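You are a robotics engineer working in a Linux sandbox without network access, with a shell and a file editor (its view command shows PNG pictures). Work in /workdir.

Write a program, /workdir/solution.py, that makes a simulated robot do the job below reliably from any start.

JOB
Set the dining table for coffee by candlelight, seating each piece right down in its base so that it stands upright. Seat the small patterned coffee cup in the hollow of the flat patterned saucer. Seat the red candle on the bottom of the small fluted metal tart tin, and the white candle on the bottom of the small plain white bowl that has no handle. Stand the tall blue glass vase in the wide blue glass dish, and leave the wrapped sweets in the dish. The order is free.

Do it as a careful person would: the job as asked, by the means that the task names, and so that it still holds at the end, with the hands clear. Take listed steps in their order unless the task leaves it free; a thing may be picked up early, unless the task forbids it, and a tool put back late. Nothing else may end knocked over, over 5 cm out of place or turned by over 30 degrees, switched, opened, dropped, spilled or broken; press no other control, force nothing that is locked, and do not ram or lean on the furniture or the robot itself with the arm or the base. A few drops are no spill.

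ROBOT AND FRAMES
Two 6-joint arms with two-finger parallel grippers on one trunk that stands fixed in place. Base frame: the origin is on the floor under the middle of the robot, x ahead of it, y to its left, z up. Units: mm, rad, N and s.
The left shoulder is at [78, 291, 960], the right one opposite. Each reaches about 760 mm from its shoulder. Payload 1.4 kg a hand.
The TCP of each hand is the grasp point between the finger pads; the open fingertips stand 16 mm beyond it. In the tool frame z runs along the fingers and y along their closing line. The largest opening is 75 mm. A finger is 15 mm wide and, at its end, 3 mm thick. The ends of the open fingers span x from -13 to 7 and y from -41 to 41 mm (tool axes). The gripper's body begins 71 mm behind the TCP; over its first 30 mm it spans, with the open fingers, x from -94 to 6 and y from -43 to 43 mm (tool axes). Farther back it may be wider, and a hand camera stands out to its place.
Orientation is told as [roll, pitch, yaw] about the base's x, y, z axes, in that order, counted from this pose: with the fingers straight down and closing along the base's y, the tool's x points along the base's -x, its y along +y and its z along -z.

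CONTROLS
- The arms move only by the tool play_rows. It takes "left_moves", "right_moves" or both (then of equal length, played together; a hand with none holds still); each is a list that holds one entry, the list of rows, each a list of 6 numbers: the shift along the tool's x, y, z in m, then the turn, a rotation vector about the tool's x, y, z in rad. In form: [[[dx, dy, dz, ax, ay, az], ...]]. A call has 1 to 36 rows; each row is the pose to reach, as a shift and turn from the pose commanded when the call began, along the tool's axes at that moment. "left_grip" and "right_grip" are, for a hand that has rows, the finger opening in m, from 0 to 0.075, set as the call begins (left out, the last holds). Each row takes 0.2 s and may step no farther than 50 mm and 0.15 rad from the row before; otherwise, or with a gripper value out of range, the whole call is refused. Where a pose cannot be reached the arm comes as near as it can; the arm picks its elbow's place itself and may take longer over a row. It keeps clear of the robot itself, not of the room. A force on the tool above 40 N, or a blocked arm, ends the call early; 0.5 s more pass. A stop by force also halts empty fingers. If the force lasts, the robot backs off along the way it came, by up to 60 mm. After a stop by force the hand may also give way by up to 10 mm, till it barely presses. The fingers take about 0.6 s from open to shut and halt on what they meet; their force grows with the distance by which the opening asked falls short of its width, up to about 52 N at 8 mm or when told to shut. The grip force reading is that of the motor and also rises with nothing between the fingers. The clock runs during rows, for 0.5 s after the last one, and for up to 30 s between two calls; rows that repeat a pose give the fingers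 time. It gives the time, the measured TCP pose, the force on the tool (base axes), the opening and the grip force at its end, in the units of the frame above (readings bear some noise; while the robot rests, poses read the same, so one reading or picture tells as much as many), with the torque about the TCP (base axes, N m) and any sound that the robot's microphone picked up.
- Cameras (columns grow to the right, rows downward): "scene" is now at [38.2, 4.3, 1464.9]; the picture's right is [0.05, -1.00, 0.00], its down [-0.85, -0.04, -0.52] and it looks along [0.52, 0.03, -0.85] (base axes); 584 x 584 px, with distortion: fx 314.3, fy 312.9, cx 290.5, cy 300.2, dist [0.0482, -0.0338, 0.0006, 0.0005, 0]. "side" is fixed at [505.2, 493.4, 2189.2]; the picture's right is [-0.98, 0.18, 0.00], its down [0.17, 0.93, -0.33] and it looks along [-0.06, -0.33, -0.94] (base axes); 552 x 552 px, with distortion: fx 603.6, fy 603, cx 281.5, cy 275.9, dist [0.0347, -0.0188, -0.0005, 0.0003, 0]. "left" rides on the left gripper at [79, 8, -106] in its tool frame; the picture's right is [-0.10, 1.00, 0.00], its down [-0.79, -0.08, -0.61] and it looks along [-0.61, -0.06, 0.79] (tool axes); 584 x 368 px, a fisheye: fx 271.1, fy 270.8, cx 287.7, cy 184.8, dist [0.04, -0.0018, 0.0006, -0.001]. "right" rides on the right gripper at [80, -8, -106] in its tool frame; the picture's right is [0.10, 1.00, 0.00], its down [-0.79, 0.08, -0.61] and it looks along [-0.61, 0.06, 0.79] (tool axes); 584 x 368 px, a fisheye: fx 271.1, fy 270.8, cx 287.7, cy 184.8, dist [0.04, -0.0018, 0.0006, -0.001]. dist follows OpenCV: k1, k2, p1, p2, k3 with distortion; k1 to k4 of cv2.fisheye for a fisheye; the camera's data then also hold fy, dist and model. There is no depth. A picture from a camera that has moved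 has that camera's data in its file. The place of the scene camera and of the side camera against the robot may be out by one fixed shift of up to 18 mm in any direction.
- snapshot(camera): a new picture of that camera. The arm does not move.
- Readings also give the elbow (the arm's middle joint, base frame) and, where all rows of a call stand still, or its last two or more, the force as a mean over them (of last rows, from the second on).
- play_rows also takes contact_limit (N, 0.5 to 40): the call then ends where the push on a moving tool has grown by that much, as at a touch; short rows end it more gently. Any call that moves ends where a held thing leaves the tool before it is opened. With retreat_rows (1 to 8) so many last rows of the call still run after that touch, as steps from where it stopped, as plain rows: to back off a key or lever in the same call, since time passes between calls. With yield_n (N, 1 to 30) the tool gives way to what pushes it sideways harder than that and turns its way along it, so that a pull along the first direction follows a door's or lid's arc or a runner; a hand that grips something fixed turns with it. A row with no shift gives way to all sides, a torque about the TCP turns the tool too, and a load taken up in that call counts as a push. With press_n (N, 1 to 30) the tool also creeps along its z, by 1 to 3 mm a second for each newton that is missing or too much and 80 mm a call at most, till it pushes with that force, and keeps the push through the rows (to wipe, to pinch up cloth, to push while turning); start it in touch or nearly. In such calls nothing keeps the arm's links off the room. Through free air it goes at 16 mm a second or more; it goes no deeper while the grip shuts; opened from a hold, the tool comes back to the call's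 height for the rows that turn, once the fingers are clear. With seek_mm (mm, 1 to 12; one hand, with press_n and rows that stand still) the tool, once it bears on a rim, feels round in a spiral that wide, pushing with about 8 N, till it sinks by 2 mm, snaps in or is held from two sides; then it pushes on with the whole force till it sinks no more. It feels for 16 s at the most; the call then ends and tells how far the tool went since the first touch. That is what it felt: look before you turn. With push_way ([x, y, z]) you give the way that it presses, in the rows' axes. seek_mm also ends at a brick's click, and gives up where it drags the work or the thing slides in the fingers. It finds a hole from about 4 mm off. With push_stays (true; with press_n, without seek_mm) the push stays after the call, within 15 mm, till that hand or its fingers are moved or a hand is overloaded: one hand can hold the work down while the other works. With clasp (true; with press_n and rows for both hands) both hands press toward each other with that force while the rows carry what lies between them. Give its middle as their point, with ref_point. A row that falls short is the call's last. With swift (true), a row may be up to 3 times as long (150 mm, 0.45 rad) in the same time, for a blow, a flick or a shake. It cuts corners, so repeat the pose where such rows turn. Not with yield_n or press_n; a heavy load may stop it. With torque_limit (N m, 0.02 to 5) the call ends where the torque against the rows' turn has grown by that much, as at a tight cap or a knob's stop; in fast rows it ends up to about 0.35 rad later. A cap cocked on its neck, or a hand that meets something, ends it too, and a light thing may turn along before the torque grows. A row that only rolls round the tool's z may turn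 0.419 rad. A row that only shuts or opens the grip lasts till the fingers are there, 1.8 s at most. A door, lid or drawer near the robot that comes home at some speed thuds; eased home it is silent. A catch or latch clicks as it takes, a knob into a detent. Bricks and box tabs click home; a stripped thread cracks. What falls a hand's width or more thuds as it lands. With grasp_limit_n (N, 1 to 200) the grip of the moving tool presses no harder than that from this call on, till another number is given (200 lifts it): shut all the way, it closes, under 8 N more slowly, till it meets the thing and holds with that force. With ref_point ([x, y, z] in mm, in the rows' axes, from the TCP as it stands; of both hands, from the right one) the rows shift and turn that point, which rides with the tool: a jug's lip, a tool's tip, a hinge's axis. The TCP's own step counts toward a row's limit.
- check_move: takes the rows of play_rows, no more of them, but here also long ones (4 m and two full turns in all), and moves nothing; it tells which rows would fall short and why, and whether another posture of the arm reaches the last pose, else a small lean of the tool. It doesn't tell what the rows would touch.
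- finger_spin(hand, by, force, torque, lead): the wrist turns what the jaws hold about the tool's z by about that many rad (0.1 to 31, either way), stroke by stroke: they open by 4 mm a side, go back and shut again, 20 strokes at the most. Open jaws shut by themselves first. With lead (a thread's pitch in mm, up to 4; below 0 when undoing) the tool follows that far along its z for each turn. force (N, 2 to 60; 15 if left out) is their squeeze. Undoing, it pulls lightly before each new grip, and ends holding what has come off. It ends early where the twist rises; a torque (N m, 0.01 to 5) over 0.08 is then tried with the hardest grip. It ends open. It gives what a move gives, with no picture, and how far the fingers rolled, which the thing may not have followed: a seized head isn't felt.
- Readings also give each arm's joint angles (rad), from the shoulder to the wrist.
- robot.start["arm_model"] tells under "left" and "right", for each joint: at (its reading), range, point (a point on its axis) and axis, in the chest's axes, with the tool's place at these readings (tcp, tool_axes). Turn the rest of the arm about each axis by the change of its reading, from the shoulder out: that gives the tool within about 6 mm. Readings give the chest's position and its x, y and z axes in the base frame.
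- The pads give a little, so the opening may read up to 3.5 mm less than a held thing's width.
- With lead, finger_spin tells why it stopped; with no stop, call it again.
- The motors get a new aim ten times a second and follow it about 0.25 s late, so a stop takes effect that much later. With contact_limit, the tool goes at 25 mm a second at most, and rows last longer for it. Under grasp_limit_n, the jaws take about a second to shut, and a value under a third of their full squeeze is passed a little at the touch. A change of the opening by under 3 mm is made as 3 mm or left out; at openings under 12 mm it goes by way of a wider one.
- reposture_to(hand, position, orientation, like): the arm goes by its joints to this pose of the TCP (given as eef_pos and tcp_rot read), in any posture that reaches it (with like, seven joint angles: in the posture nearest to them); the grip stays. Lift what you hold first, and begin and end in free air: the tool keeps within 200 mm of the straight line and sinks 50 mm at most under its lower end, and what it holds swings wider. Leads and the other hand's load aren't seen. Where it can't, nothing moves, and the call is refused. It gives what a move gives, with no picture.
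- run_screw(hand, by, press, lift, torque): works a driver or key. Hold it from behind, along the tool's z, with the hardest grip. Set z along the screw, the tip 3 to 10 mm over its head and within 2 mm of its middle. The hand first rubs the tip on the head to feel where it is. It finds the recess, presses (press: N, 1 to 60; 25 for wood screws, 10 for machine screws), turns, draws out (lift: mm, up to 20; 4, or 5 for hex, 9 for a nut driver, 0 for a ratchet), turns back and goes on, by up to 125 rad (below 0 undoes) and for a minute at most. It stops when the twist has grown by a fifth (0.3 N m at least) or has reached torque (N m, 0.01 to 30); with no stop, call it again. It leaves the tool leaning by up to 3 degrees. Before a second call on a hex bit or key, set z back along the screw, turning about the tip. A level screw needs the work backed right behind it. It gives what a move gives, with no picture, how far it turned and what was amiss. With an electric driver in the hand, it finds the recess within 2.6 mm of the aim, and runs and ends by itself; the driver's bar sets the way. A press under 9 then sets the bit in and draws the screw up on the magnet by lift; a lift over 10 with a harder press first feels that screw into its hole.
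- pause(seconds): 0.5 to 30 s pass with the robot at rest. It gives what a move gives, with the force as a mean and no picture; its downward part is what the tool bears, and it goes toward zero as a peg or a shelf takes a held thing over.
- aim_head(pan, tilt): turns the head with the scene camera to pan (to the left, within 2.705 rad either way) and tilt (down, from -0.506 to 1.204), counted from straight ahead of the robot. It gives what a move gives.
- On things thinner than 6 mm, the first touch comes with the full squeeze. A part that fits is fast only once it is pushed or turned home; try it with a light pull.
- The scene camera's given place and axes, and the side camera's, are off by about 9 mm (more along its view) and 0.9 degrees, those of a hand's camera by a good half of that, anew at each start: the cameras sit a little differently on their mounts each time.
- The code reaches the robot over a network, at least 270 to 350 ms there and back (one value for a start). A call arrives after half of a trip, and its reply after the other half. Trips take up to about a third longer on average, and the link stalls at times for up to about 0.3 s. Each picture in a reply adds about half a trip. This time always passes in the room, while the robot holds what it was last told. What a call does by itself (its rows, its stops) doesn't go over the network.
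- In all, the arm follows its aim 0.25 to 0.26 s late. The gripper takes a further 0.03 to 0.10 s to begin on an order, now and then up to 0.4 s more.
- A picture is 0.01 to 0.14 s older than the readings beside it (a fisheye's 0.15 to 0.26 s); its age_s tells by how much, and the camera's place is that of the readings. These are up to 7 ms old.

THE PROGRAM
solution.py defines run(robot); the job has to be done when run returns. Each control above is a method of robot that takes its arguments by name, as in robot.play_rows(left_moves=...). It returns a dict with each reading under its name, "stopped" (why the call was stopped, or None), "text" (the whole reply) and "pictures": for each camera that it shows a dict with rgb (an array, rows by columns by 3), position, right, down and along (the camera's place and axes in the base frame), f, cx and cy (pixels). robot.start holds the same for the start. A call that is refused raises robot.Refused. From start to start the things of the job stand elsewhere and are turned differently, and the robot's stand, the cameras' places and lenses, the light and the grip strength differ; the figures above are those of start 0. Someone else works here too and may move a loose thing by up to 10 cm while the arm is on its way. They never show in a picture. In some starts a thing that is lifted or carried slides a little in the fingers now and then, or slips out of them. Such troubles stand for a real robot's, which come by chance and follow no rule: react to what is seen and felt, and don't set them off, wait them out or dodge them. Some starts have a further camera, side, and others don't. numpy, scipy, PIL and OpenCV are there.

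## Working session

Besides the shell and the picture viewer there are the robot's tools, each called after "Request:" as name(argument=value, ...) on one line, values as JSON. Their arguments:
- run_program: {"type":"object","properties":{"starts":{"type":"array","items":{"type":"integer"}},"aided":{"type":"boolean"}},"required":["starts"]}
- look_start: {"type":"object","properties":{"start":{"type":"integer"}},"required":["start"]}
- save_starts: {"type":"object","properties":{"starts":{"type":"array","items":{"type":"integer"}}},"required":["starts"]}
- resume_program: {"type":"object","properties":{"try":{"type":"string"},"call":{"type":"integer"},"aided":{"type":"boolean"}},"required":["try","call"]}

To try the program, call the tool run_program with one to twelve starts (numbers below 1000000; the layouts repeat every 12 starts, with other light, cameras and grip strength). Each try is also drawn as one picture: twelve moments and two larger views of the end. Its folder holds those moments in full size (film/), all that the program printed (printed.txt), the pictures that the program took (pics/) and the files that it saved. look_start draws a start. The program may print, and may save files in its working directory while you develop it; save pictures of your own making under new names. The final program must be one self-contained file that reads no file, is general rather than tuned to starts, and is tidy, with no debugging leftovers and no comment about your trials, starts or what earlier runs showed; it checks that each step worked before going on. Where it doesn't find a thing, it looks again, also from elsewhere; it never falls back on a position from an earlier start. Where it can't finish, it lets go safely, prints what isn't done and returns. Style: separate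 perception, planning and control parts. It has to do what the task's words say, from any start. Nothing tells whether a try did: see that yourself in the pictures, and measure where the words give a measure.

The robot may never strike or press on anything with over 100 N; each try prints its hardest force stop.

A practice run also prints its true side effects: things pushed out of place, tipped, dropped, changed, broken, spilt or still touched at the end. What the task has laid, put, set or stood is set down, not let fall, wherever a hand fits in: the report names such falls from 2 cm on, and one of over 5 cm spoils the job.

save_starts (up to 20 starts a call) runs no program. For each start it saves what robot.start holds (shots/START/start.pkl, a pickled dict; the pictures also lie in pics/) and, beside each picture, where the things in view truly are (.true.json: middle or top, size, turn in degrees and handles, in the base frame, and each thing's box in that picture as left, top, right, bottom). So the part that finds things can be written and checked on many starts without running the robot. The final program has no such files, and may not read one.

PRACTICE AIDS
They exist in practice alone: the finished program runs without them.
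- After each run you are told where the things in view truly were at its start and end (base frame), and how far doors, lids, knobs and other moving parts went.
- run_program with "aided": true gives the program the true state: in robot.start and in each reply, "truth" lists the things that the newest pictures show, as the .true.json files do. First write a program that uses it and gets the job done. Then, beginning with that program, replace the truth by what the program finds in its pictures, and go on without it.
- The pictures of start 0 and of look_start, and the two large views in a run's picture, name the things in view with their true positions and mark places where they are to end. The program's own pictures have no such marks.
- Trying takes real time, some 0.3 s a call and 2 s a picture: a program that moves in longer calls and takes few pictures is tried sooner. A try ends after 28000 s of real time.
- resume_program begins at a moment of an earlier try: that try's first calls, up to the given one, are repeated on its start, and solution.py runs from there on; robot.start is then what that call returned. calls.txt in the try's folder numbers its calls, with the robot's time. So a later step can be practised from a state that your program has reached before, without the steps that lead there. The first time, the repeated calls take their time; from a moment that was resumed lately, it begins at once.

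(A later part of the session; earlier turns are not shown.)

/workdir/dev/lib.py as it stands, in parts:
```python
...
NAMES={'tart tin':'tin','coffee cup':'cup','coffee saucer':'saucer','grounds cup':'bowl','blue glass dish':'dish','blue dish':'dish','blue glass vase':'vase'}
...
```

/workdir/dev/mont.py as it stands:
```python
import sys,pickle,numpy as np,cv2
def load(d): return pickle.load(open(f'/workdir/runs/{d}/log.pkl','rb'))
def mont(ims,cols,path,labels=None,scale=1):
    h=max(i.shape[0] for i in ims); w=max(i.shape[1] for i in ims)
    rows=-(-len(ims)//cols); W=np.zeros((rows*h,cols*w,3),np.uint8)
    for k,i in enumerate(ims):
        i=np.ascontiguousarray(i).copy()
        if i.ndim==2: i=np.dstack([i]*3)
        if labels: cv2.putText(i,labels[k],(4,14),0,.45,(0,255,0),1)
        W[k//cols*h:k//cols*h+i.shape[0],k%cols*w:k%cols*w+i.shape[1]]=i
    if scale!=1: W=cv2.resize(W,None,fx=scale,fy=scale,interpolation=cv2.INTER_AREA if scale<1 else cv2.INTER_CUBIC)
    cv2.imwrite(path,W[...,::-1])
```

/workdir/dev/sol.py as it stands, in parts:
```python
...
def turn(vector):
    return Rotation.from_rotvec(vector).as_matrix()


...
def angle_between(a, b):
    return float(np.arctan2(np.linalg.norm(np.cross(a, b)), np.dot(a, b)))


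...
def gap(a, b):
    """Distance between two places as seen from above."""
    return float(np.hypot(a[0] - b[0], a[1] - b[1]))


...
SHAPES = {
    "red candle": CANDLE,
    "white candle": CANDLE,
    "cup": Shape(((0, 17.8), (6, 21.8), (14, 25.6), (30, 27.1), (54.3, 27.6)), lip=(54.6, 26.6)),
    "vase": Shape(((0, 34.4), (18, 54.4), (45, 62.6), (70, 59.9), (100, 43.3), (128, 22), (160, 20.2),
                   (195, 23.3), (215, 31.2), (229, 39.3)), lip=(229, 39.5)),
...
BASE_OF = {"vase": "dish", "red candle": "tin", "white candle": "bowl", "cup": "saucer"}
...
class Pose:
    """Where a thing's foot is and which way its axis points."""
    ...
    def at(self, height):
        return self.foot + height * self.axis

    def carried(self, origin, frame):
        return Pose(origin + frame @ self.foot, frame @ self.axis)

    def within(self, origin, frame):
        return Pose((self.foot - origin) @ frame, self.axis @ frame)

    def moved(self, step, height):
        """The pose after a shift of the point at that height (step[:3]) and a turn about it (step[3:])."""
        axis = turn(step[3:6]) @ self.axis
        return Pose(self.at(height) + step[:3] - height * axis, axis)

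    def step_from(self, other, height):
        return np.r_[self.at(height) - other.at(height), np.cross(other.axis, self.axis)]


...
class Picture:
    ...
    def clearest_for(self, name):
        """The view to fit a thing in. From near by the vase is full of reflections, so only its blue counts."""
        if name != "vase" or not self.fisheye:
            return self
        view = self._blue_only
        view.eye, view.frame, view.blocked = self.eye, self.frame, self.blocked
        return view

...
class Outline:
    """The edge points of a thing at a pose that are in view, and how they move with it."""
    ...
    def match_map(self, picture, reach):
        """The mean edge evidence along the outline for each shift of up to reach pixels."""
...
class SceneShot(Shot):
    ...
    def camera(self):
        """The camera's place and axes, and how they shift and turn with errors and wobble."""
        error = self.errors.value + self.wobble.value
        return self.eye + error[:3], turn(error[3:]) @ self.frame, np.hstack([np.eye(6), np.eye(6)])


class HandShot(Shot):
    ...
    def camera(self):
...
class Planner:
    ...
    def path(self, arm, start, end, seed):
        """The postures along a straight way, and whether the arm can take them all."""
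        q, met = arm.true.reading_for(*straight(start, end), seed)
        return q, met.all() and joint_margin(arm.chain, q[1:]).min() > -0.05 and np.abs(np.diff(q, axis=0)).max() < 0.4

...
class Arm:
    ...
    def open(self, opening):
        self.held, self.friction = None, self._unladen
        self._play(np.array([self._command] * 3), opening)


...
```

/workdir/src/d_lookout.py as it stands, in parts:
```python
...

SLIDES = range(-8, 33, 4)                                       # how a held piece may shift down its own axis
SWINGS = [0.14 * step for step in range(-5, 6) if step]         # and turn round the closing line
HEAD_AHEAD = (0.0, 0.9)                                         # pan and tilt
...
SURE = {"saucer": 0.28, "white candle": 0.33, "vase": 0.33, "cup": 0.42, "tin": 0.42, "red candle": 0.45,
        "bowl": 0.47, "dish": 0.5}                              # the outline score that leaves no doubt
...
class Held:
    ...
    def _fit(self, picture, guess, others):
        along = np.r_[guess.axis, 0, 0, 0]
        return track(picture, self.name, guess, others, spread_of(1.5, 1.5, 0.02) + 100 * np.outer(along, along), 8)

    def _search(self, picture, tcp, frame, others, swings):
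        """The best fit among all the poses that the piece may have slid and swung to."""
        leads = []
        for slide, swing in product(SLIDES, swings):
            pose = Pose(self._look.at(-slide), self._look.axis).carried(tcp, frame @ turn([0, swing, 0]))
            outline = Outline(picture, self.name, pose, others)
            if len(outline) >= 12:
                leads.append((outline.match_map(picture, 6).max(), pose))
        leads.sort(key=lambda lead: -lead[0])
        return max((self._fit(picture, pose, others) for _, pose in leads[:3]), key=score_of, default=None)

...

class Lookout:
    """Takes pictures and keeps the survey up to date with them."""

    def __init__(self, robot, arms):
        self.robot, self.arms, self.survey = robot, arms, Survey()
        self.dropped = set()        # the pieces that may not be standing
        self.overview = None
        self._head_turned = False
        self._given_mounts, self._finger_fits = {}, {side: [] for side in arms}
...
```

View /workdir/view/a.png

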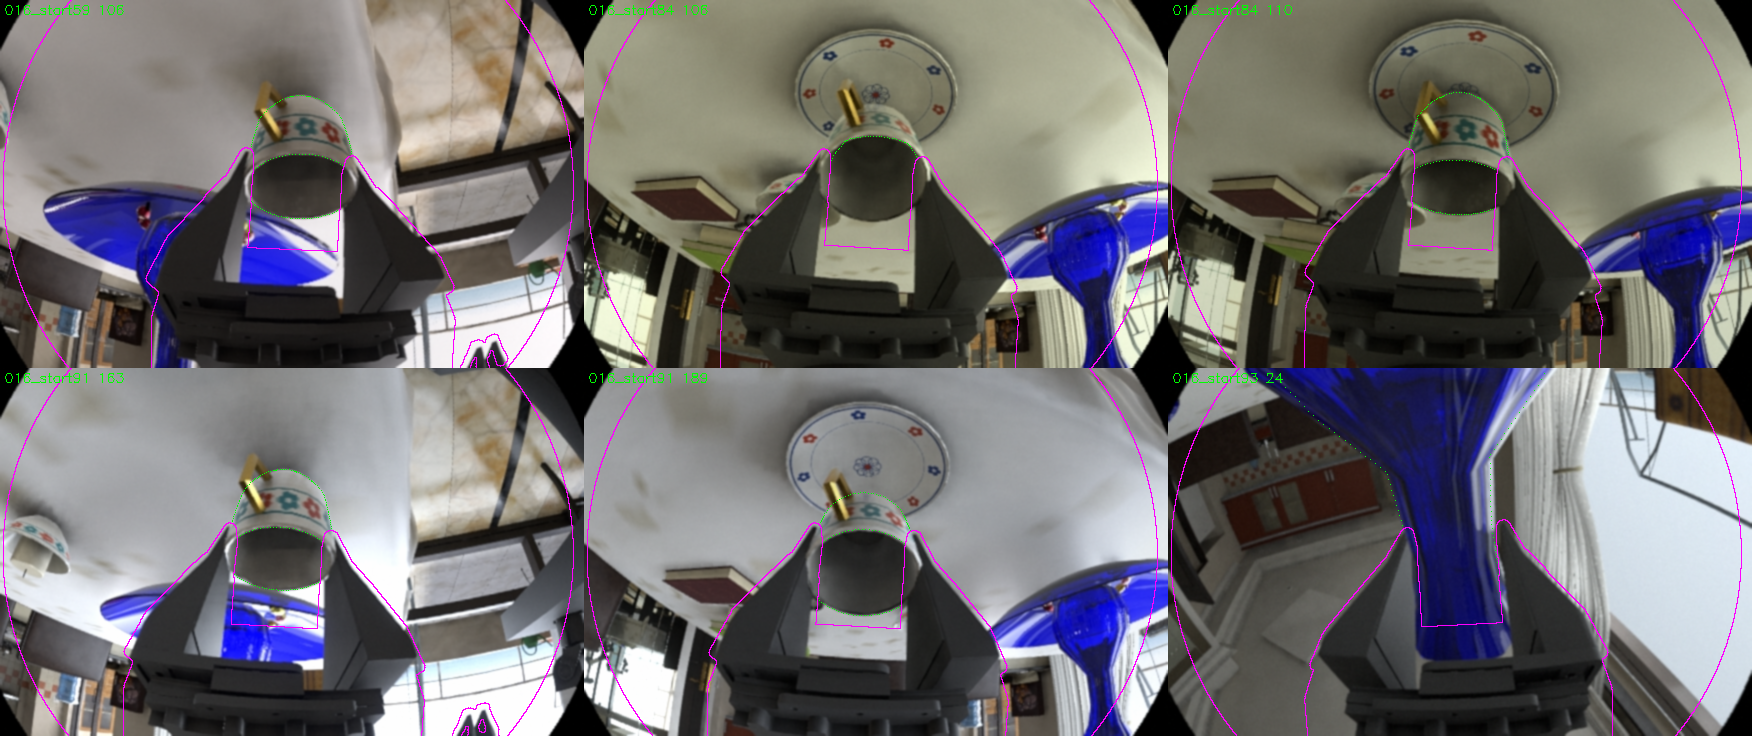

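```bash
cd /workdir; python3 - <<'EOF'
import re
p='src/d_lookout.py'; s=open(p).read()
a=s.index('    def _search(self, picture, tcp, frame, others, swings):'); b=s.index('class Lookout:')
s=s[:a]+'''    def _merit(self, score, share):
        """Weighs an outline's score by how much of it is in view: a short arc is easily matched by chance."""
        return (score - 0.25) * min(share / self._first_share, 1.1)

    def _search(self, picture, tcp, frame, others):
        """Fits near the best of the poses that the piece may have slid and swung to."""
        leads = []
        for slide, swing in product(SLIDES, [0] if self.name == "vase" else SWINGS):
            pose = Pose(self._look.at(self.slide - slide), self._look.axis).carried(tcp, frame @ turn([0, swing, 0]))
            outline = Outline(picture, self.name, pose, others)
            if len(outline) >= 12:
                leads.append((self._merit(outline.match_map(picture, 6).max(), outline.share), pose))
        leads.sort(key=lambda lead: -lead[0])
        return filter(None, (self._fit(picture, pose, others) for _, pose in leads[:4]))

    def observe(self, picture, tcp, frame, others):
        """Follow the piece in a picture of the hand's own camera."""
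        picture = picture.clearest_for(self.name)
        fit = self._fit(picture, (self._look or self.pose).carried(tcp, frame), others)
        if fit is None or fit.share < 0.65 * self._first_share:
            return
        if self._look is None:
            self._look = fit.pose.within(tcp, frame) if fit.score > SURE[self.name] else self.pose
            self._first_share = fit.share
            return
        merit = self._merit(fit.score, fit.share) + 0.07
        for other in self._search(picture, tcp, frame, others):
            swing = angle_between(other.pose.axis, frame @ self._look.axis)
            rival = self._merit(other.score, other.share) - 0.06 * (swing > 0.1)
            fit, merit = (other, rival) if rival > merit else (fit, merit)
        look, middle = fit.pose.within(tcp, frame), SHAPES[self.name].middle
        change = look.step_from(self._look, middle)
        slide = change[:3] @ self.pose.axis
        if fit.score > 0.45 and abs(change[4]) > 0.1:
            self.pose, self._look = self.pose.moved(change, middle), look
        elif fit.score > 0.45 and not -4 < slide < 6:
            self.pose, self._look = Pose(self.pose.at(slide), self.pose.axis), look


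'''+s[b:]
s=s.replace('''SLIDES = range(-8, 33, 4)                                       # how a held piece may shift down its own axis
SWINGS = [0.14 * step for step in range(-5, 6) if step]         # and turn round the closing line''','''SLIDES = range(0, 33, 4)                                        # how far in all a held piece may shift down its axis
SWINGS = 0.14 * np.arange(-5, 6)                                # and turn round the closing line''')
open(p,'w').write(s)
EOF
cd dev; export OMP_NUM_THREADS=1; (python3 t35.py 013 v > /tmp/a13.txt &  python3 t35.py 016 v > /tmp/a16.txt; wait); cat /tmp/a13.txt /tmp/a16.txt | cut -c1-90
```

```text
('013_start48', 72) white candle
   72 dz 0.0 dxy [0. 0.] lean 0 true 0 slide 0.0  
   74 dz -0.0 dxy [0.2 0.8] lean 0 true 1 slide 12.8 CHANGED 
   76 dz 0.4 dxy [0.1 0.5] lean 0 true 1 slide 12.8  
   78 dz 0.2 dxy [0.2 0.7] lean 0 true 1 slide 12.8  
   80 dz -0.7 dxy [-0.4  0.7] lean 0 true 1 slide 12.8  
('013_start48', 97) white candle
   97 dz 0.0 dxy [0. 0.] lean 0 true 0 slide 0.0  
   99 dz 0.5 dxy [-0.3  1.3] lean 0 true 0 slide 0.0  
   101 dz -0.5 dxy [-0.4  1.5] lean 0 true 0 slide 0.0  
   105 dz 0.8 dxy [0.1 3.1] lean 0 true 2 slide 9.4 CHANGED 
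   108 dz 0.4 dxy [0.2 1.5] lean 0 true 2 slide 9.4  
   110 dz 0.1 dxy [0.5 1.6] lean 0 true 3 slide 9.4  
pictures 253 bad 0 rms [1.4 0.6] time 105
('016_start59', 104) cup
   104 dz 0.0 dxy [0. 0.] lean 0 true 0 slide 0.0  
   106 dz 1.4 dxy [ 0.9 -1.1] lean 5 true 5 slide 13.9 CHANGED 
   108 dz -0.5 dxy [-0.1 -1.7] lean 6 true 7 slide 13.9  
   110 dz -0.8 dxy [-0.2 -0.8] lean 1 true 0 slide 13.9  
   112 dz -1.0 dxy [-0.2 -1.6] lean 1 true 0 slide 13.9  
('016_start84', 44) red candle
   44 dz 0.0 dxy [0. 0.] lean 0 true 0 slide 0.0  
   46 dz 1.6 dxy [-0.6  0.5] lean 0 true 0 slide 0.0  
   48 dz 0.5 dxy [ 0.9 -0.4] lean 0 true 1 slide 22.9 CHANGED 
   50 dz 0.2 dxy [ 0.5 -0.9] lean 0 true 2 slide 22.9  
   52 dz -0.5 dxy [ 0.  -1.1] lean 0 true 1 slide 22.9  
('016_start84', 102) cup
   102 dz 0.0 dxy [0. 0.] lean 0 true 1 slide 0.0  
   104 dz 0.5 dxy [-0.3  0.1] lean 1 true 1 slide 0.0  
   106 dz 1.1 dxy [3.6 0.4] lean 22 true 21 slide 21.9 CHANGED 
   110 dz -2.4 dxy [-1.3  0.9] lean 4 true 5 slide 14.8 CHANGED 
   112 dz -2.5 dxy [1.6 0.9] lean 3 true 6 slide 14.8  
   116 dz -38.9 dxy [13.7 -2.3] lean 1 true 71 slide 14.8  BAD
   118 dz -42.0 dxy [12.2 -3.6] lean 3 true 75 slide 14.8  BAD
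   122 dz -40.3 dxy [12.5 -3.1] lean 2 true 75 slide 14.8  BAD
   124 dz -40.1 dxy [13.6 -2.5] lean 1 true 73 slide 14.8  BAD
   126 dz -40.9 dxy [13.7 -3. ] lean 2 true 73 slide 14.8  BAD
('016_start84', 214) cup
   214 dz 0.0 dxy [0. 0.] lean 85 true 86 slide 0.0  
   216 dz -0.3 dxy [-0.3 -0.2] lean 85 true 86 slide 0.0  
   219 dz 6.7 dxy [-5.6  2. ] lean 0 true 1 slide 0.0  
   222 dz 7.2 dxy [-5.1  3.1] lean 0 true 1 slide 0.0  BAD
   224 dz 7.0 dxy [-5.7  4.2] lean 1 true 1 slide 0.0  
('016_start87', 77) white candle
   77 dz 0.0 dxy [0. 0.] lean 1 true 0 slide 0.0  
   79 dz 0.9 dxy [ 0.7 -1.2] lean 1 true 1 slide 16.1 CHANGED 
   81 dz 1.1 dxy [ 0. -2.] lean 0 true 1 slide 16.1  
   83 dz 0.0 dxy [ 0.7 -1.5] lean 1 true 1 slide 16.1  
   85 dz -0.2 dxy [ 0.9 -1.4] lean 0 true 1 slide 16.1  
('016_start87', 102) white candle
   102 dz 0.0 dxy [0. 0.] lean 0 true 0 slide 0.0  
   104 dz 0.4 dxy [0.8 0.4] lean 1 true 0 slide 17.1 CHANGED 
   106 dz 0.6 dxy [-0.4 -0.7] lean 0 true 1 slide 17.1  
   108 dz 0.4 dxy [ 0.2 -0.4] lean 0 true 1 slide 17.1  
   110 dz -0.5 dxy [ 1.1 -0.6] lean 1 true 0 slide 17.1  
('016_start89', 70) white candle
   70 dz 0.0 dxy [0. 0.] lean 0 true 0 slide 0.0  
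   72 dz 0.6 dxy [-0.1  0.7] lean 0 true 0 slide 0.0  
   74 dz -2.2 dxy [0.5 1.6] lean 0 true 0 slide 7.9 CHANGED 
   78 dz -0.5 dxy [ 1.3 -0.6] lean 0 true 0 slide 7.9  
   82 dz -0.7 dxy [ 1.1 -0.7] lean 0 true 1 slide 7.9  
   84 dz -1.9 dxy [ 1.5 -3.5] lean 1 true 0 slide 7.9  
('016_start91', 70) white candle
   70 dz 0.0 dxy [0. 0.] lean 1 true 0 slide 0.0  
   72 dz 1.3 dxy [0.8 0.2] lean 1 true 0 slide 0.0  
   74 dz -2.6 dxy [8.7 0.6] lean 0 true 1 slide 0.0  
   78 dz -1.4 dxy [5.  2.7] lean 1 true 1 slide 0.0  
   82 dz -2.3 dxy [5.4 2.3] lean 0 true 0 slide 0.0  
   84 dz -0.3 dxy [4.6 1.5] lean 1 true 4 slide 0.0  
   88 dz 1.0 dxy [5.3 1.2] lean 1 true 3 slide 0.0  
   90 dz 0.8 dxy [5.2 1.7] lean 0 true 2 slide 0.0  
   92 dz -0.1 dxy [5.4 1.2] lean 1 true 3 slide 0.0  
   94 dz 2.7 dxy [5.4 1.8] lean 0 true 2 slide 0.0  
   96 dz 4.0 dxy [5.5 1. ] lean 1 true 4 slide 0.0  
   99 dz 4.6 dxy [4.9 1.5] lean 0 true 3 slide 0.0  
   101 dz 3.7 dxy [6.6 0.9] lean 2 true 3 slide 0.0  
   104 dz 5.0 dxy [6.  1.1] lean 0 true 1 slide 0.0  
   106 dz -2.5 dxy [2.9 5.1] lean 0 true 1 slide 7.6 CHANGED 
   108 dz -2.1 dxy [2.8 4.9] lean 1 true 0 slide 7.6  
   110 dz -2.7 dxy [2.5 3.7] lean 0 true 1 slide 7.6  
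('016_start91', 161) cup
   161 dz 0.0 dxy [0. 0.] lean 0 true 0 slide 0.0  
   163 dz 2.6 dxy [ 0.2 -1. ] lean 7 true 7 slide 15.8 CHANGED 
   165 dz 2.8 dxy [-1.2  1.5] lean 7 true 8 slide 15.8  
   167 dz 1.9 dxy [-0.8  1.6] lean 6 true 7 slide 15.8  
   169 dz -1.6 dxy [2.8 1.7] lean 8 true 2 slide 15.8  
('016_start91', 185) cup
   185 dz 0.0 dxy [0. 0.] lean 0 true 0 slide 0.0  
   187 dz 0.9 dxy [0.2 0.3] lean 0 true 0 slide 0.0  
   189 dz 5.3 dxy [-4.1 -2.8] lean 23 true 23 slide 8.9 CHANGED 
   191 dz 2.0 dxy [-3.2 -2.3] lean 0 true 1 slide 8.9  
   193 dz 2.3 dxy [-2.  -1.7] lean 0 true 1 slide 8.9  
   195 dz 1.4 dxy [-2.1 -0.3] lean 0 true 1 slide 8.9  
('016_start93', 22) vase
   22 dz 0.0 dxy [0. 0.] lean 0 true 0 slide 0.0  
   24 dz 4.9 dxy [6.  1.9] lean 1 true 8 slide 12.1 CHANGED 
   26 dz 4.6 dxy [5.6 0.9] lean 0 true 7 slide 12.1  
   28 dz 5.5 dxy [6.1 0. ] lean 0 true 7 slide 12.1  
   30 dz 4.4 dxy [ 6.4 -1. ] lean 2 true 5 slide 12.1  
('016_start93', 80) red candle
   80 dz 0.0 dxy [0. 0.] lean 0 true 0 slide 0.0  
   82 dz 0.2 dxy [-1.3 -0.4] lean 1 true 1 slide 19.2 CHANGED 
   84 dz -0.3 dxy [-2.2  1. ] lean 1 true 1 slide 19.2  
   86 dz -0.7 dxy [-2.3  0.1] lean 1 true 2 slide 19.2  
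   88 dz -0.5 dxy [-2.2 -0.2] lean 1 true 1 slide 19.2  
pictures 295 bad 6 rms [5.6 9.4] time 125
```

```bash
cd /workdir/dev; cat t34.py; export OMP_NUM_THREADS=1; SRC=src_b16 python3 replay.py 016_start91 68 135 | cut -c1-200
```

```text
from lib import *
M=[m for b in ('013','016') for m in pickle.load(open(f'move_{b}.pkl','rb'))]
rows=[]
for k,m in enumerate(M):
    if m['touch'] and m['seat'] is not None and gap(m['est'],m['seat'])<30:
        first=not any(p['run']==m['run'] and p['name']==m['name'] and p['touch'] and m['i']-p['i']<14 for p in M[max(0,k-12):k])
        ahead=unit(np.cross(m['frame'][:,1],UP)); slant=np.degrees(np.arccos(-m['frame'][2,2])); e=m['end']-m['goal']
        to=(m['true'][0]-m['base'][0])@ahead if m['true'] and m['base'] else np.nan
        rows.append((m['name'],first,slant,e@ahead,e[2],gap(m['est'],m['seat']),m['est'][2]-m['seat'][2],to,m['run'],m['i']))
for n in BASE_OF:
    r=[x for x in rows if x[0]==n]; f=sorted((x for x in r if x[1]),key=lambda x:x[2]); print(n,len(f),'first of',len(r))
    print('  '+' | '.join('s%.0f a%.1f z%.1f o%.1f h%.1f T%.0f'%x[2:8] for x in f))
print('hover moves: z error of the first move down')
for n in BASE_OF:
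    z=[(round((m['end']-m['goal'])[2],1),m['run'][4:],m['i']) for m in M if m['name']==n and not m['touch'] and m['pace']==9 and m['start'][2]-m['goal'][2]>12]
    print(n,len(z),[float(v[0]) for v in sorted(z)[:3]],[(float(a),b,c) for a,b,c in sorted(z)[-5:]])
68 look r bsw whit[ 521.7 -433.6  815.9] 
70 look r bs held[ 521.6 -435.3  815.6] l0.6 in[20.8  0.  26.3] | TRUE  candle [538, -424, 839] t0
71 r  to[ 517. -434.  877.] err[-0.7  0.  -1.6] w38.6 F[-1.  0. -3.]
72 look r bs held[ 521.  -435.2  841.3] l0.6 in[20.8  0.  26.3] | TRUE  candle [537, -424, 864] t0
73 r  to[ 702. -216.  909.] err[-0.3 -2.8  0.6] w38.6 F[-16.  -2.  -4.]
74 look r Db bowl[ 707.5 -214.4  816.1] held[ 703.7 -215.9  876.8] l0.6 in[20.8  0.  26.3] | TRUE  candle [714, -206, 903] t1
75 r  to[ 703. -215.  868.] err[ 0.3 -2.6 -6.4] w38.2 F[-7. -0. -1.]
76 r  to[ 703. -215.  868.] err[-0.8  1.7 -6.2] w38.2 F[ 1. -2. -2.]
77 r  to[ 703. -215.  868.] err[0.4 0.4 3.2] w38.2 F[11.  1. -1.]
78 look r Db held[ 709.6 -214.5  839.1] l0.7 in[20.8  0.  26.3] | TRUE  candle [720, -205, 863] t1
79 r  to[ 703. -215.  868.] err[-4.3  0.1 -4.5] w38.2 F[ 9.  2. -1.]
80 r  to[ 703. -215.  868.] err[3.1 0.1 6.6] w38.2 F[-13.  -2.  -2.]
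81 r  to[ 703. -215.  868.] err[-1.2 -0.4 -1.8] w38.2 F[6. 0. 1.]
82 look r Db held[ 706.8 -214.7  833.8] l0.2 in[20.8  0.  26.3] | TRUE  candle [717, -205, 858] t0
83 r T to[ 703. -215.  852.] err[5.  0.3 7.3] w38.0 F[1. 0. 2.]
84 look r Db held[ 714.2 -214.   827.1] l1.7 in[20.8  0.  26.3] | TRUE  candle [724, -204, 849] t4 nds cup [721, -204, 834] t0
85 r  to[ 703. -215.  868.] err[2.5 0.2 4.8] w38.0 F[ 6.  1. -2.]
86 r  to[ 703. -215.  868.] err[-0.4  0.   2.8] w38.0 F[-6. -1. -0.]
87 r  to[ 703. -215.  868.] err[3.  0.5 2.9] w38.0 F[3. 1. 2.]
88 look r Db held[ 710.7 -213.6  837.6] l0.8 in[20.8  0.  26.3] | TRUE  candle [721, -204, 859] t3 nds cup [721, -204, 835] t0
89 r  to[ 703. -215.  868.] err[-1.2 -0.  -0.3] w38.0 F[0. 0. 1.]
90 look r Db held[ 706.2 -214.8  834.5] l0.4 in[20.8  0.  26.3] | TRUE  candle [717, -205, 856] t2
91 r T to[ 703. -215.  852.] err[4.8 0.4 7.8] w38.0 F[11.  2.  3.]
92 look r Db held[ 713.6 -214.1  826.8] l1.4 in[20.8  0.  26.3] | TRUE  candle [723, -204, 849] t3 nds cup [721, -204, 834] t0
93 r  to[ 703. -215.  868.] err[ 0.1 -0.2  2.5] w38.0 F[-1.  0. -3.]
94 look r Db held[ 707.4 -214.8  835.7] l0.1 in[20.8  0.  26.3] | TRUE  candle [718, -205, 857] t2 nds cup [721, -204, 835] t0
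95 r T to[ 703. -215.  852.] err[ 2.3  0.3 10.3] w37.8 F[ 0. -0.  2.]
96 look r Db held[ 711.4 -214.   831.3] l1.0 in[20.8  0.  26.3] | TRUE  candle [721, -204, 849] t4 nds cup [721, -204, 834] t0
97 r  to[ 703. -215.  868.] err[ 0.1 -0.1  5.8] w37.8 F[-5. -1. -2.]
98 r  to[ 703. -215.  868.] err[ 0.8 -0.7  1.6] w37.8 F[-11.  -1.   0.]
99 look r Db held[ 708.  -214.2  835.3] l0.1 in[20.8  0.  26.3] | TRUE  candle [719, -205, 853] t3 nds cup [721, -204, 835] t0
100 r T to[ 703. -215.  852.] err[ 6.4  0.4 11.2] w38.0 F[7. 0. 4.]
101 look r Db held[ 715.6 -213.4  830.8] l1.9 in[20.8  0.  26.3] | TRUE  candle [724, -204, 849] t3 nds cup [721, -204, 834] t0
102 r  to[ 703. -215.  868.] err[0.7 0.5 4.9] w38.0 F[-10.  -2.  -2.]
103 r  to[ 703. -215.  868.] err[0.5 0.2 1.3] w38.0 F[-11.  -1.  -0.]
104 look r Db held[ 708.  -214.4  835.3] l0.2 in[20.8  0.  26.3] | TRUE  candle [718, -205, 853] t1 nds cup [721, -204, 835] t0
white candle: it does not settle in its place
105 r  to[ 636. -182.  877.] err[-2.1 -0.4 -2. ] w38.0 F[-8. -2. -0.]
106 look r Dbv held[ 638.4 -182.3  834.9] l0.3 in[26.3  0.  31.5] | TRUE  candle [651, -174, 859] t1
107 r  to[ 636. -182.  867.] err[-2.3 -0.8 -1.6] w38.0 F[-8. -1. -0.]
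108 look r Dbv held[ 637.  -181.7  823.6] l0.7 in[26.3  0.  31.5] | TRUE  candle [650, -173, 848] t0
109 r T to[ 636. -182.  851.] err[1.1 0.7 4.2] w38.0 F[ 0. -0.  3.]
110 look r Dbv held[ 641.6 -179.7  813.7] l0.4 in[26.3  0.  31.5] | TRUE  candle [654, -170, 839] t1
113 r  to[ 629. -185.  900.] err[-0.3 -1.  -0. ] w50.9 F[ 6.  2. -2.]
114 look r Dbvw whit[ 640.8 -180.   816.1] | TRUE  candle [655, -170, 839] t0
115 r  to[ 604. -195.  936.] err[1.4 1.  2.9] w50.9 F[ 9.  2. -0.]
116 look r Dbvw whit[ 640.9 -180.   816.1] 
118 r  to[ 240. -480. 1030.] err[ 0.4  0.3 -0.9] w75.0 F[-3.  5. -4.]
119 look s Dbcrstvw 
120 r  to[ 602. -195.  928.] err[-2.5 -1.5  1.8] w75.0 F[-5. -2.  1.]
121 look r Dbvw whit[ 641.1 -179.7  816. ] 
122 r  to[ 627. -185.  892.] err[ 0.   1.  -0.5] w75.0 F[-6. -2.  0.]
123 look r Dbvw whit[ 641.  -179.6  816. ] 
124 r  to[ 634. -182.  848.] err[2.3 0.4 7.7] w75.0 F[-2. -1.  3.]
125 r  to[ 634. -182.  848.] err[1.7 0.3 0.1] w75.0 F[-5. -2.  1.]
126 look r Dbvw whit[ 640.7 -179.7  816.1] | TRUE nds cup [728, -204, 835] t0
128 look r bv held[ 640.3 -179.2  815.4] l0.3 in[19.7 -0.  23. ] 
129 r  to[ 635. -182.  873.] err[-0.7 -0.4 -3.1] w38.2 F[-1. -0. -3.]
130 look r Dbv held[ 637.9 -179.9  837.8] l1.2 in[19.7 -0.  23. ] | TRUE  candle [654, -170, 861] t1
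131 r  to[ 701. -215.  905.] err[-0.8 -0.7 -4.8] w38.2 F[-10.  -1.  -2.]
132 look r Db bowl[ 707.5 -214.6  815.8] held[ 705.5 -213.   870. ] l0.9 in[19.7 -0.  23. ] | TRUE  candle [720, -203, 894] t0
133 r  to[ 701. -215.  864.] err[-1.2  1.6  0.4] w38.2 F[-0.  0.  2.]
134 r  to[ 701. -215.  864.] err[-1.3 -1.6 -3.4] w38.2 F[ 0.  1. -0.]
135 r  to[ 701. -215.  864.] err[ 0.5  0.1 -0.8] w38.2 F[ 7.  1. -2.]
end
```

```bash
cd /workdir/dev; export OMP_NUM_THREADS=1; python3 t34.py; cat > t37.py <<'EOF'
"""final truth tilt / offset per run"""
from lib import *
for b in sys.argv[1:]:
  for d in sorted(glob.glob('/workdir/runs/%s_*'%b)):
    d=os.path.basename(d); L=load(d); last={}
    for n,k,r,t in L:
        for x in r.get('truth') or []:
            nm=NAMES.get(x['name']) or (('red candle' if x['centre'][1]>60 else 'white candle') if x['name']=='votive candle' else None)
            if nm and 'centre' in x:
                c=np.array(x['centre'],float)
                if nm=='cup': a=np.radians(x['yaw']); c[:2]-=10*np.array([np.cos(a),np.sin(a)])
                last[nm]=(c,x.get('tilt'))
    print(d,len(L),' | '.join('%s o%.0f z%.0f t%s'%(n[:4],gap(last[n][0],last[b_][0]),last[n][0][2],last[n][1]) for n,b_ in BASE_OF.items() if n in last and b_ in last))
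EOF
python3 t37.py 013 016
```

```text
vase 23 first of 25
  s86 a-0.3 z1.4 o1.8 h-4.6 T7 | s86 a0.9 z6.6 o3.6 h0.6 T0 | s86 a1.4 z6.7 o4.5 h0.7 T2 | s86 a1.0 z8.0 o4.9 h2.0 T6 | s86 a0.9 z2.4 o3.4 h-3.6 T-4 | s86 a0.3 z8.1 o2.8 h2.2 T0 | s86 a1.5 z5.3 o4.2 h-0.7 T5 | s86 a0.9 z5.4 o3.4 h-0.6 T2 | s86 a0.8 z8.2 o3.9 h2.3 T3 | s86 a1.2 z9.3 o5.6 h3.4 T3 | s86 a1.4 z8.1 o4.6 h2.1 T5 | s86 a2.1 z8.4 o6.0 h2.4 T5 | s86 a1.8 z8.8 o5.8 h2.8 T3 | s86 a1.2 z6.3 o4.1 h0.3 T5 | s86 a1.2 z9.1 o4.7 h3.2 T2 | s86 a2.5 z9.9 o7.1 h3.9 T5 | s86 a1.4 z8.9 o5.4 h2.9 T2 | s86 a1.1 z8.4 o4.9 h2.4 T2 | s86 a1.2 z7.6 o5.3 h1.6 T4 | s86 a1.6 z8.8 o5.4 h2.9 T1 | s87 a1.6 z7.5 o5.0 h1.5 T5 | s87 a2.3 z9.3 o6.2 h3.3 T2 | s87 a2.1 z8.5 o5.6 h2.5 T3
red candle 23 first of 23
  s21 a-1.1 z5.7 o1.2 h-0.4 T-1 | s21 a1.3 z5.6 o1.3 h-0.4 T-0 | s21 a0.9 z6.1 o1.2 h0.1 T0 | s22 a0.3 z5.8 o0.6 h-0.2 T0 | s22 a0.8 z5.2 o1.1 h-0.8 T1 | s22 a-0.5 z5.3 o0.6 h-0.7 T-1 | s22 a0.1 z5.5 o0.5 h-0.5 T0 | s22 a-0.1 z8.4 o0.1 h2.4 T-2 | s22 a1.9 z5.7 o2.2 h-0.3 T1 | s22 a0.6 z5.9 o0.7 h-0.1 T-1 | s22 a0.6 z5.9 o1.3 h-0.1 T0 | s22 a1.2 z5.8 o1.6 h-0.2 T0 | s22 a0.1 z6.3 o1.6 h0.3 T-1 | s22 a0.4 z5.7 o0.6 h-0.3 T0 | s22 a1.6 z4.9 o2.0 h-1.1 T1 | s22 a0.2 z6.0 o0.3 h-0.0 T-1 | s22 a0.4 z5.7 o0.7 h-0.3 T0 | s22 a1.7 z5.9 o1.8 h-0.1 T1 | s22 a0.3 z5.6 o0.8 h-0.4 T0 | s22 a-0.5 z5.7 o0.6 h-0.4 T-1 | s22 a-0.1 z5.9 o0.6 h-0.1 T-1 | s22 a1.1 z5.6 o1.6 h-0.3 T1 | s23 a-0.1 z5.0 o0.3 h-1.0 T-1
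white candle 24 first of 30
  s30 a-0.5 z4.3 o1.0 h-1.7 T-1 | s30 a0.3 z5.2 o0.5 h-0.7 T-0 | s30 a1.1 z5.4 o1.3 h-0.6 T0 | s30 a1.6 z5.0 o1.8 h-1.0 T1 | s36 a3.2 z5.3 o3.4 h-0.6 T2 | s36 a2.3 z4.9 o2.6 h-1.0 T1 | s36 a1.8 z3.7 o2.0 h-2.3 T-1 | s36 a3.1 z7.5 o3.6 h1.7 T2 | s36 a3.1 z4.6 o3.6 h-1.3 T1 | s36 a1.1 z5.4 o1.3 h-0.5 T0 | s36 a1.5 z5.6 o2.0 h-0.3 T0 | s37 a2.9 z5.1 o3.7 h-0.8 T2 | s37 a3.1 z5.2 o3.9 h-0.8 T2 | s43 a2.1 z4.7 o2.5 h-1.3 T0 | s47 a1.7 z5.3 o2.3 h-0.6 T1 | s48 a5.0 z7.3 o5.9 h1.5 T3 | s53 a0.3 z3.4 o0.3 h-2.6 T-5 | s56 a0.1 z4.6 o0.2 h-1.4 T-1 | s57 a0.2 z5.4 o0.5 h-0.5 T0 | s57 a1.2 z5.4 o1.4 h-0.5 T-1 | s57 a1.0 z5.5 o1.8 h-0.4 T-0 | s58 a4.3 z9.0 o5.5 h3.3 T5 | s60 a1.2 z5.4 o1.7 h-0.5 T-0 | s60 a1.6 z4.9 o2.1 h-1.1 T4
cup 24 first of 25
  s1 a0.1 z7.6 o0.2 h1.6 T1 | s16 a0.4 z5.4 o1.0 h-0.6 T1 | s20 a-11.3 z2.8 o12.2 h-3.2 T-13 | s21 a0.8 z5.8 o0.8 h-0.2 T0 | s22 a-0.0 z5.3 o1.0 h-0.7 T-0 | s22 a0.4 z5.4 o1.7 h-0.6 T1 | s22 a0.5 z6.0 o1.5 h0.0 T0 | s22 a2.2 z5.3 o2.6 h-0.7 T2 | s22 a-0.8 z5.0 o1.1 h-1.0 T-2 | s22 a0.9 z4.9 o1.1 h-1.1 T1 | s22 a1.1 z5.4 o2.1 h-0.6 T-1 | s22 a0.6 z4.6 o0.7 h-1.4 T1 | s22 a1.1 z5.6 o1.3 h-0.4 T1 | s22 a0.5 z5.9 o0.7 h-0.1 T-1 | s22 a0.5 z5.4 o0.8 h-0.6 T-0 | s22 a0.5 z6.1 o0.6 h0.1 T-0 | s22 a1.1 z5.9 o1.8 h-0.1 T0 | s22 a1.4 z5.2 o1.7 h-0.8 T1 | s22 a1.7 z5.7 o1.9 h-0.3 T1 | s22 a0.9 z6.2 o1.2 h0.2 T1 | s22 a1.3 z5.8 o1.8 h-0.2 T2 | s23 a1.2 z5.8 o1.8 h-0.2 T2 | s23 a0.5 z5.6 o0.9 h-0.4 T0 | s51 a3.9 z5.1 o4.6 h-0.8 T3
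hover moves: z error of the first move down
vase 14 [-4.7, -3.8, -3.5] [(-0.4, 'start53', 25), (-0.1, 'start85', 26), (0.2, 'start58', 25), (1.3, 'start84', 25), (1.3, 'start88', 29)]
red candle 24 [-3.2, -2.9, -2.8] [(1.5, 'start87', 56), (1.6, 'start53', 49), (1.7, 'start92', 51), (4.2, 'start93', 85), (6.2, 'start66', 50)]
white candle 27 [-8.2, -6.4, -5.1] [(1.5, 'start63', 105), (2.7, 'start87', 107), (2.8, 'start84', 74), (3.7, 'start85', 75), (4.0, 'start66', 81)]
cup 28 [-7.6, -4.8, -4.7] [(2.6, 'start61', 102), (2.7, 'start48', 133), (14.8, 'start84', 109), (15.4, 'start84', 108), (17.0, 'start84', 107)]
013_start48 145 vase o8 z937 t0 | red  o1 z843 t0 | whit o2 z848 t0 | cup o1 z849 t0
013_start53 114 vase o3 z937 t0 | red  o1 z843 t0 | whit o4 z848 t0 | cup o2 z849 t0
013_start56 126 vase o9 z937 t0 | red  o1 z843 t0 | whit o1 z848 t0 | cup o2 z849 t0
013_start58 116 vase o9 z937 t0 | red  o1 z843 t0 | whit o0 z848 t0 | cup o0 z849 t0
013_start59 238 vase o2 z937 t0 | red  o0 z843 t86 | whit o1 z848 t0 | cup o2 z849 t0
013_start61 115 vase o4 z937 t0 | red  o0 z843 t0 | whit o1 z848 t0 | cup o2 z849 t0
013_start62 118 vase o3 z937 t0 | red  o2 z843 t0 | whit o1 z848 t0 | cup o1 z849 t0
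013_start63 148 vase o3 z937 t0 | red  o1 z843 t0 | whit o1 z848 t0 | cup o1 z849 t0
013_start64 121 vase o1 z937 t0 | red  o1 z843 t0 | whit o4 z848 t0 | cup o1 z849 t0
013_start66 121 vase o5 z937 t0 | red  o1 z843 t0 | whit o1 z848 t0 | cup o1 z849 t0
013_start67 115 vase o4 z937 t0 | red  o0 z843 t0 | whit o1 z848 t0 | cup o2 z849 t0
013_start69 117 vase o3 z937 t0 | red  o2 z843 t0 | whit o1 z848 t0 | cup o1 z849 t0
016_start59 121 vase o3 z937 t0 | red  o2 z843 t0 | whit o1 z848 t0 | cup o2 z849 t0
016_start84 233 vase o2 z937 t0 | red  o1 z843 t0 | whit o1 z848 t0 | cup o5 z849 t0
016_start85 114 vase o2 z937 t0 | red  o0 z843 t0 | whit o1 z848 t0 | cup o1 z849 t0
016_start86 115 vase o4 z937 t0 | red  o1 z843 t0 | whit o1 z848 t0 | cup o1 z849 t0
016_start87 114 vase o274 z931 t0 | red  o1 z843 t0 | whit o269 z839 t0 | cup o137 z843 t0
016_start88 119 vase o9 z937 t0 | red  o1 z843 t0 | whit o1 z848 t0 | cup o1 z849 t0
016_start89 121 vase o2 z937 t0 | red  o2 z843 t0 | whit o2 z848 t0 | cup o0 z849 t0
016_start90 119 vase o6 z937 t0 | red  o0 z843 t0 | whit o1 z848 t0 | cup o3 z849 t0
016_start91 204 vase o5 z937 t0 | red  o1 z843 t0 | whit o5 z848 t0 | cup o2 z849 t0
016_start92 128 vase o5 z937 t0 | red  o1 z843 t0 | whit o1 z848 t0 | cup o1 z849 t0
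016_start93 177 vase o9 z937 t0 | red  o2 z843 t0 | whit o1 z848 t0 | cup o2 z849 t0
016_start94 115 vase o8 z937 t0 | red  o1 z843 t0 | whit o1 z848 t0 | cup o1 z849 t0
```

```bash
cd /workdir/dev; export OMP_NUM_THREADS=1; cat ../runs/016_start87/printed.txt ../runs/016_start93/printed.txt; SRC=src_b16 python3 replay.py 016_start87 0 135 | cut -c1-170 | grep -v " to\[" 
```

```text
[16] vase: it has been moved
dev time limit
calls 114 cpu 48 real 3627
[69] red candle: it has been moved
The vase is seated in the dish.
The red candle is seated in the tin.
The white candle is seated in the bowl.
The cup is seated in the saucer.
calls 177 cpu 55 real 1650
4 look s Dbcrstvw 
6 look l Dbrtv 
9 look r Dbcstvw 
12 look l Dv vase[692.2 268.2 816.1] 
15 look l Dv vase[718.7 329.7 816.2] | TRUE ss vase [724, 330, 931] t0
vase: it has been moved
17 look s Dbcrstvw 
19 look l Dv vase[724.4 327.4 816.2] 
21 look l Dv vase[725.8 326.5 816.2] 
23 look l v vase[724.7 326.8 816.2] 
25 look l v vase[723.1 327.5 816.2] 
27 look l  held[723.6 327.3 816.5] l0.1 in[165.8  -0.   13.3] | TRUE ss vase [724, 329, 931] t0
29 look l  held[721.9 327.6 841.2] l0.8 in[165.8  -0.   13.3] | TRUE ss vase [723, 330, 954] t1
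31 look l b held[498.9   4.8 836.7] l1.6 in[165.8  -0.   13.3] | TRUE ss vase [502, 5, 952] t1
33 look l  held[499.6  -0.5 825.2] l0.3 in[165.8  -0.   13.3] | TRUE ss vase [503, 2, 941] t1
35 look l  held[503.1  -1.6 814.9] l0.7 in[165.8  -0.   13.3] | TRUE ss vase [505, 2, 931] t0
39 look l bv vase[503.2  -1.4 816. ] 
41 look l bcv vase[503.6  -1.6 816. ] 
43 look s Dbcrstvw 
45 look l Drt red [485.3 414.9 816. ] 
47 look l Drt red [485.3 414.9 816. ] 
49 look l Drt red [485.1 415.1 816. ] 
51 look l Dt held[485.3 413.1 815.6] l0.5 in[ 8.3  0.  30.8] | TRUE candleL [487, 417, 839] t0
53 look l Dt held[485.9 413.7 842.4] l0.3 in[ 8.3  0.  30.8] | TRUE candleL [487, 417, 865] t0
55 look l tv tin[493.9 214.1 815.8] held[494.1 213.5 864.8] l0.4 in[ 8.3  0.  30.8] | TRUE candleL [494, 217, 888] t1
58 look l tv held[493.2 213.2 827.4] l0.3 in[ 8.3  0.  30.8] | TRUE candleL [493, 217, 851] t0
60 look l tv held[494.3 213.2 819.1] l0.2 in[ 8.3  0.  30.8] | TRUE candleL [494, 217, 843] t0 art tin [495, 218, 829] t0
64 look l rtv red [492.4 213.7 819.9] l1.4 | TRUE candleL [495, 216, 843] t0 art tin [495, 217, 829] t0
66 look l crtv red [491.7 213.6 820.1] l1.7 
69 look s Dbcrstvw 
71 look r Dbsw whit[ 502.2 -541.7  816. ] 
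73 look r bw whit[ 502.2 -541.4  816. ] 
75 look r bw whit[ 502.3 -541.   816. ] 
77 look r b held[ 501.9 -542.5  816.7] l0.5 in[ 9.5  0.  23.6] | TRUE  candle [501, -537, 839] t0
79 look r b held[ 503.2 -543.6  828.2] l0.6 in[17.4  0.  37.6] | TRUE  candle [502, -537, 850] t1
81 look r b held[ 502.4 -541.6  845.2] l0.1 in[17.4  0.  37.6] | TRUE  candle [502, -535, 867] t1
83 look r b held[ 500.4 -540.4  823.5] l0.5 in[17.4  0.  37.6] | TRUE  candle [499, -534, 846] t1
85 look r b held[ 502.8 -541.3  816.3] l0.2 in[17.4  0.  37.6] | TRUE  candle [501, -535, 839] t1
89 look r bw whit[ 502.7 -541.2  816. ] | TRUE  candle [502, -536, 839] t0
91 look r Dbsw whit[ 502.6 -541.   816. ] 
94 look s Dbcrstvw 
96 look r Dbw whit[ 502.9 -540.9  816. ] 
98 look r bw whit[ 502.9 -540.9  816. ] 
100 look r bw whit[ 502.9 -540.8  816.1] 
102 look r b held[ 503.1 -541.1  816.6] l0.1 in[15.8 -0.  25.2] | TRUE  candle [502, -535, 839] t0
104 look r b held[ 499.1 -538.6  820.8] l1.1 in[25.9 -0.  38.8] | TRUE  candle [498, -533, 843] t0
106 look r b held[ 502.4 -540.9  845.8] l0.2 in[25.9 -0.  38.8] | TRUE  candle [502, -535, 868] t1
108 look r b held[ 505.5 -542.5  828.9] l0.3 in[25.9 -0.  38.8] | TRUE  candle [504, -537, 851] t1
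110 look r b held[ 506.9 -543.8  816.5] l1.2 in[25.9 -0.  38.8] | TRUE  candle [504, -537, 839] t0
end
```

```bash
cd /workdir/dev; export OMP_NUM_THREADS=1; sleep 100; SRC=src_b16 python3 replay.py 016_start93 14 180 | cut -c1-170 | grep -v " to\[" 
```

```text
14 look l v vase[631.5 382.3 816. ] 
16 look l v vase[632.5 380.7 816. ] 
18 look l v vase[634.1 379.7 816. ] 
20 look l v vase[632.9 380.  816. ] 
22 look l  held[633.2 379.2 816.2] l0.2 in[163.    0.   13.8] | TRUE ss vase [627, 377, 931] t0
24 look l  held[628.5 377.1 830.1] l0.9 in[175.1   0.   14.9] | TRUE ss vase [618, 373, 940] t8
26 look l  held[632.3 380.8 842.8] l0.2 in[175.1   0.   14.9] | TRUE ss vase [621, 377, 953] t7
28 look l  held[632.4 379.8 824.7] l0.0 in[175.1   0.   14.9] | TRUE ss vase [620, 377, 934] t7
30 look l  held[641.9 380.3 823.7] l2.2 in[175.1   0.   14.9] | TRUE ss vase [625, 378, 934] t5
34 look l v vase[636.1 377.7 816.1] | TRUE ss vase [614, 373, 931] t0
36 look l v vase[635.9 377.4 816.1] 
38 look s Dbcrstvw 
40 look l v vase[635.1 377.4 816. ] 
42 look l v vase[635.1 377.4 816. ] 
44 look l v vase[635.2 377.4 816. ] 
46 look l v vase[635.2 377.5 816. ] 
48 look l  held[635.7 376.5 816.2] l0.1 in[165.2   0.   13.4] | TRUE ss vase [615, 372, 931] t1
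50 look l  held[634.5 374.8 839.6] l0.7 in[165.2   0.   13.4] | TRUE ss vase [615, 373, 953] t1
52 look l  dish[658.7  51.  816. ] held[653.5  48.8 843.6] l1.0 in[165.2   0.   13.4] | TRUE ss vase [644, 48, 964] t4
53 look s Dbcsw dish[658.7  50.9 816.1] held[653.5  48.8 843.6] l1.0 in[165.2   0.   13.4] 
55 look l  held[658.2  53.5 830.5] l0.3 in[165.2   0.   13.4] | TRUE ss vase [646, 51, 951] t3
58 look l  held[662.   50.2 817.3] l0.9 in[165.2   0.   13.4] | TRUE ss vase [649, 49, 938] t2
62 look l bv vase[662.7  53.7 820.4] | TRUE ss vase [648, 53, 937] t0
64 look l bv vase[662.3  54.  820.7] l0.7 
66 look s Dbcrstvw 
68 look l Drt red [516.6 454.3 816. ] | TRUE candleL [497, 449, 839] t0
red candle: it has been moved
70 look s Dbcrstvw 
72 look l Drt red [516.9 453.9 816. ] 
74 look l Drt red [516.7 454.2 816. ] 
78 look l rt red [516.5 454.1 816. ] 
80 look l t held[516.3 454.1 816.2] l0.2 in[ 8.   0.  30.7] 
82 look l Dt held[514.9 454.  822.8] l0.6 in[15.   0.  48.6] | TRUE candleL [496, 449, 845] t1
84 look l Dt held[514.9 454.8 840.4] l0.8 in[15.   0.  48.6] | TRUE candleL [497, 449, 863] t1
86 look l Dt held[520.7 454.7 830.3] l0.9 in[15.   0.  48.6] | TRUE candleL [502, 449, 853] t2
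88 look l Dt held[519.4 454.3 816.4] l0.6 in[15.   0.  48.6] | TRUE candleL [501, 449, 839] t1
92 look l Drt red [519.7 454.6 816. ] | TRUE candleL [501, 449, 839] t0
94 look l Drt red [519.6 454.6 816. ] 
97 look s Dbcrstvw 
99 look r bsw whit[ 510.9 -493.9  815.9] 
101 look r bsw whit[ 510.2 -493.8  815.9] 
103 look r bsw whit[ 509.8 -493.7  815.9] 
105 look r bs held[ 508.8 -491.8  815.4] l0.2 in[25.8 -0.  24.1] | TRUE  candle [502, -491, 839] t0
107 look r bs held[ 507.  -491.8  841.9] l0.4 in[25.8 -0.  24.1] | TRUE  candle [500, -492, 865] t0
109 look r b bowl[ 750.6 -270.8  816.1] held[ 757.8 -276.2  888.6] l0.7 in[25.8 -0.  24.1] | TRUE  candle [750, -273, 911] t0
113 look r b held[ 750.5 -271.1  835.4] l0.0 in[25.8 -0.  24.1] | TRUE  candle [743, -268, 858] t0
115 look r b held[ 750.6 -270.4  825.5] l0.6 in[25.8 -0.  24.1] | TRUE  candle [742, -267, 848] t1
119 look r bw whit[ 750.4 -269.5  828.7] l0.6 | TRUE  candle [742, -267, 848] t0 nds cup [742, -268, 834] t0
121 look r bw whit[ 744.9 -270.9  828.2] l1.2 
124 look s Dbcrstvw 
126 look r Dbcrst cup[ 492.7 -178.2  816.1] 
128 look r Dbcrst cup[ 493.1 -178.4  816.1] 
130 look r Dcs cup[ 492.9 -178.2  816.1] 
132 look r Dbs held[ 492.4 -177.7  816.5] l0.1 in[11.1  0.  32.7] 
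134 look r Dbst held[ 491.4 -177.3  845.1] l0.2 in[11.1  0.  32.7] | TRUE fee cup [493, -180, 872] t0
136 look r Ds sauc[ 598.7 -304.2  815.9] held[ 599.9 -299.9  856.4] l0.4 in[11.1  0.  32.7] | TRUE fee cup [602, -304, 884] t1
140 look r Ds held[ 599.  -305.3  831.8] l0.2 in[11.1  0.  32.7] | TRUE fee cup [601, -309, 859] t0
142 look r Ds held[ 601.3 -305.3  821.7] l0.5 in[11.1  0.  32.7] | TRUE fee cup [603, -309, 849] t1
146 look r Dbcsw cup[ 600.7 -305.3  822.9] | TRUE fee cup [603, -309, 849] t0
148 look r Dbcsvw cup[ 600.4 -305.5  823.1] 
150 look s Dbcrstvw 
152 look l Drt red [519.3 453.  816.1] 
154 look l Drt red [519.3 453.  816.1] 
156 look l rt red [519.3 453.  816.1] 
158 look l t held[519.3 451.6 816.5] l0.3 in[ 9.1  0.  29.2] | TRUE candleL [501, 447, 839] t0
160 look l Dt held[518.9 451.6 840.3] l0.5 in[ 9.1  0.  29.2] | TRUE candleL [501, 447, 862] t1
162 look l Dtvw tin[475.5 316.8 816.2] held[479.9 317.  868. ] l0.2 in[ 9.1  0.  29.2] | TRUE candleL [462, 314, 887] t1
165 look l Dtv held[475.7 315.9 831.3] l0.5 in[ 9.1  0.  29.2] | TRUE candleL [457, 312, 851] t1
167 look l Dtv held[475.4 316.2 822.8] l0.2 in[ 9.1  0.  29.2] | TRUE candleL [457, 312, 843] t1 art tin [459, 314, 829] t0
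171 look l Drtvw red [472.3 316.5 820.7] l2.0 | TRUE candleL [458, 312, 843] t0
173 look l Dbrtvw red [471.6 316.4 820.8] l2.1 
176 look s Dbcrstvw 
The vase is seated in the dish.
The red candle is seated in the tin.
The white candle is seated in the bowl.
The cup is seated in the saucer.
```

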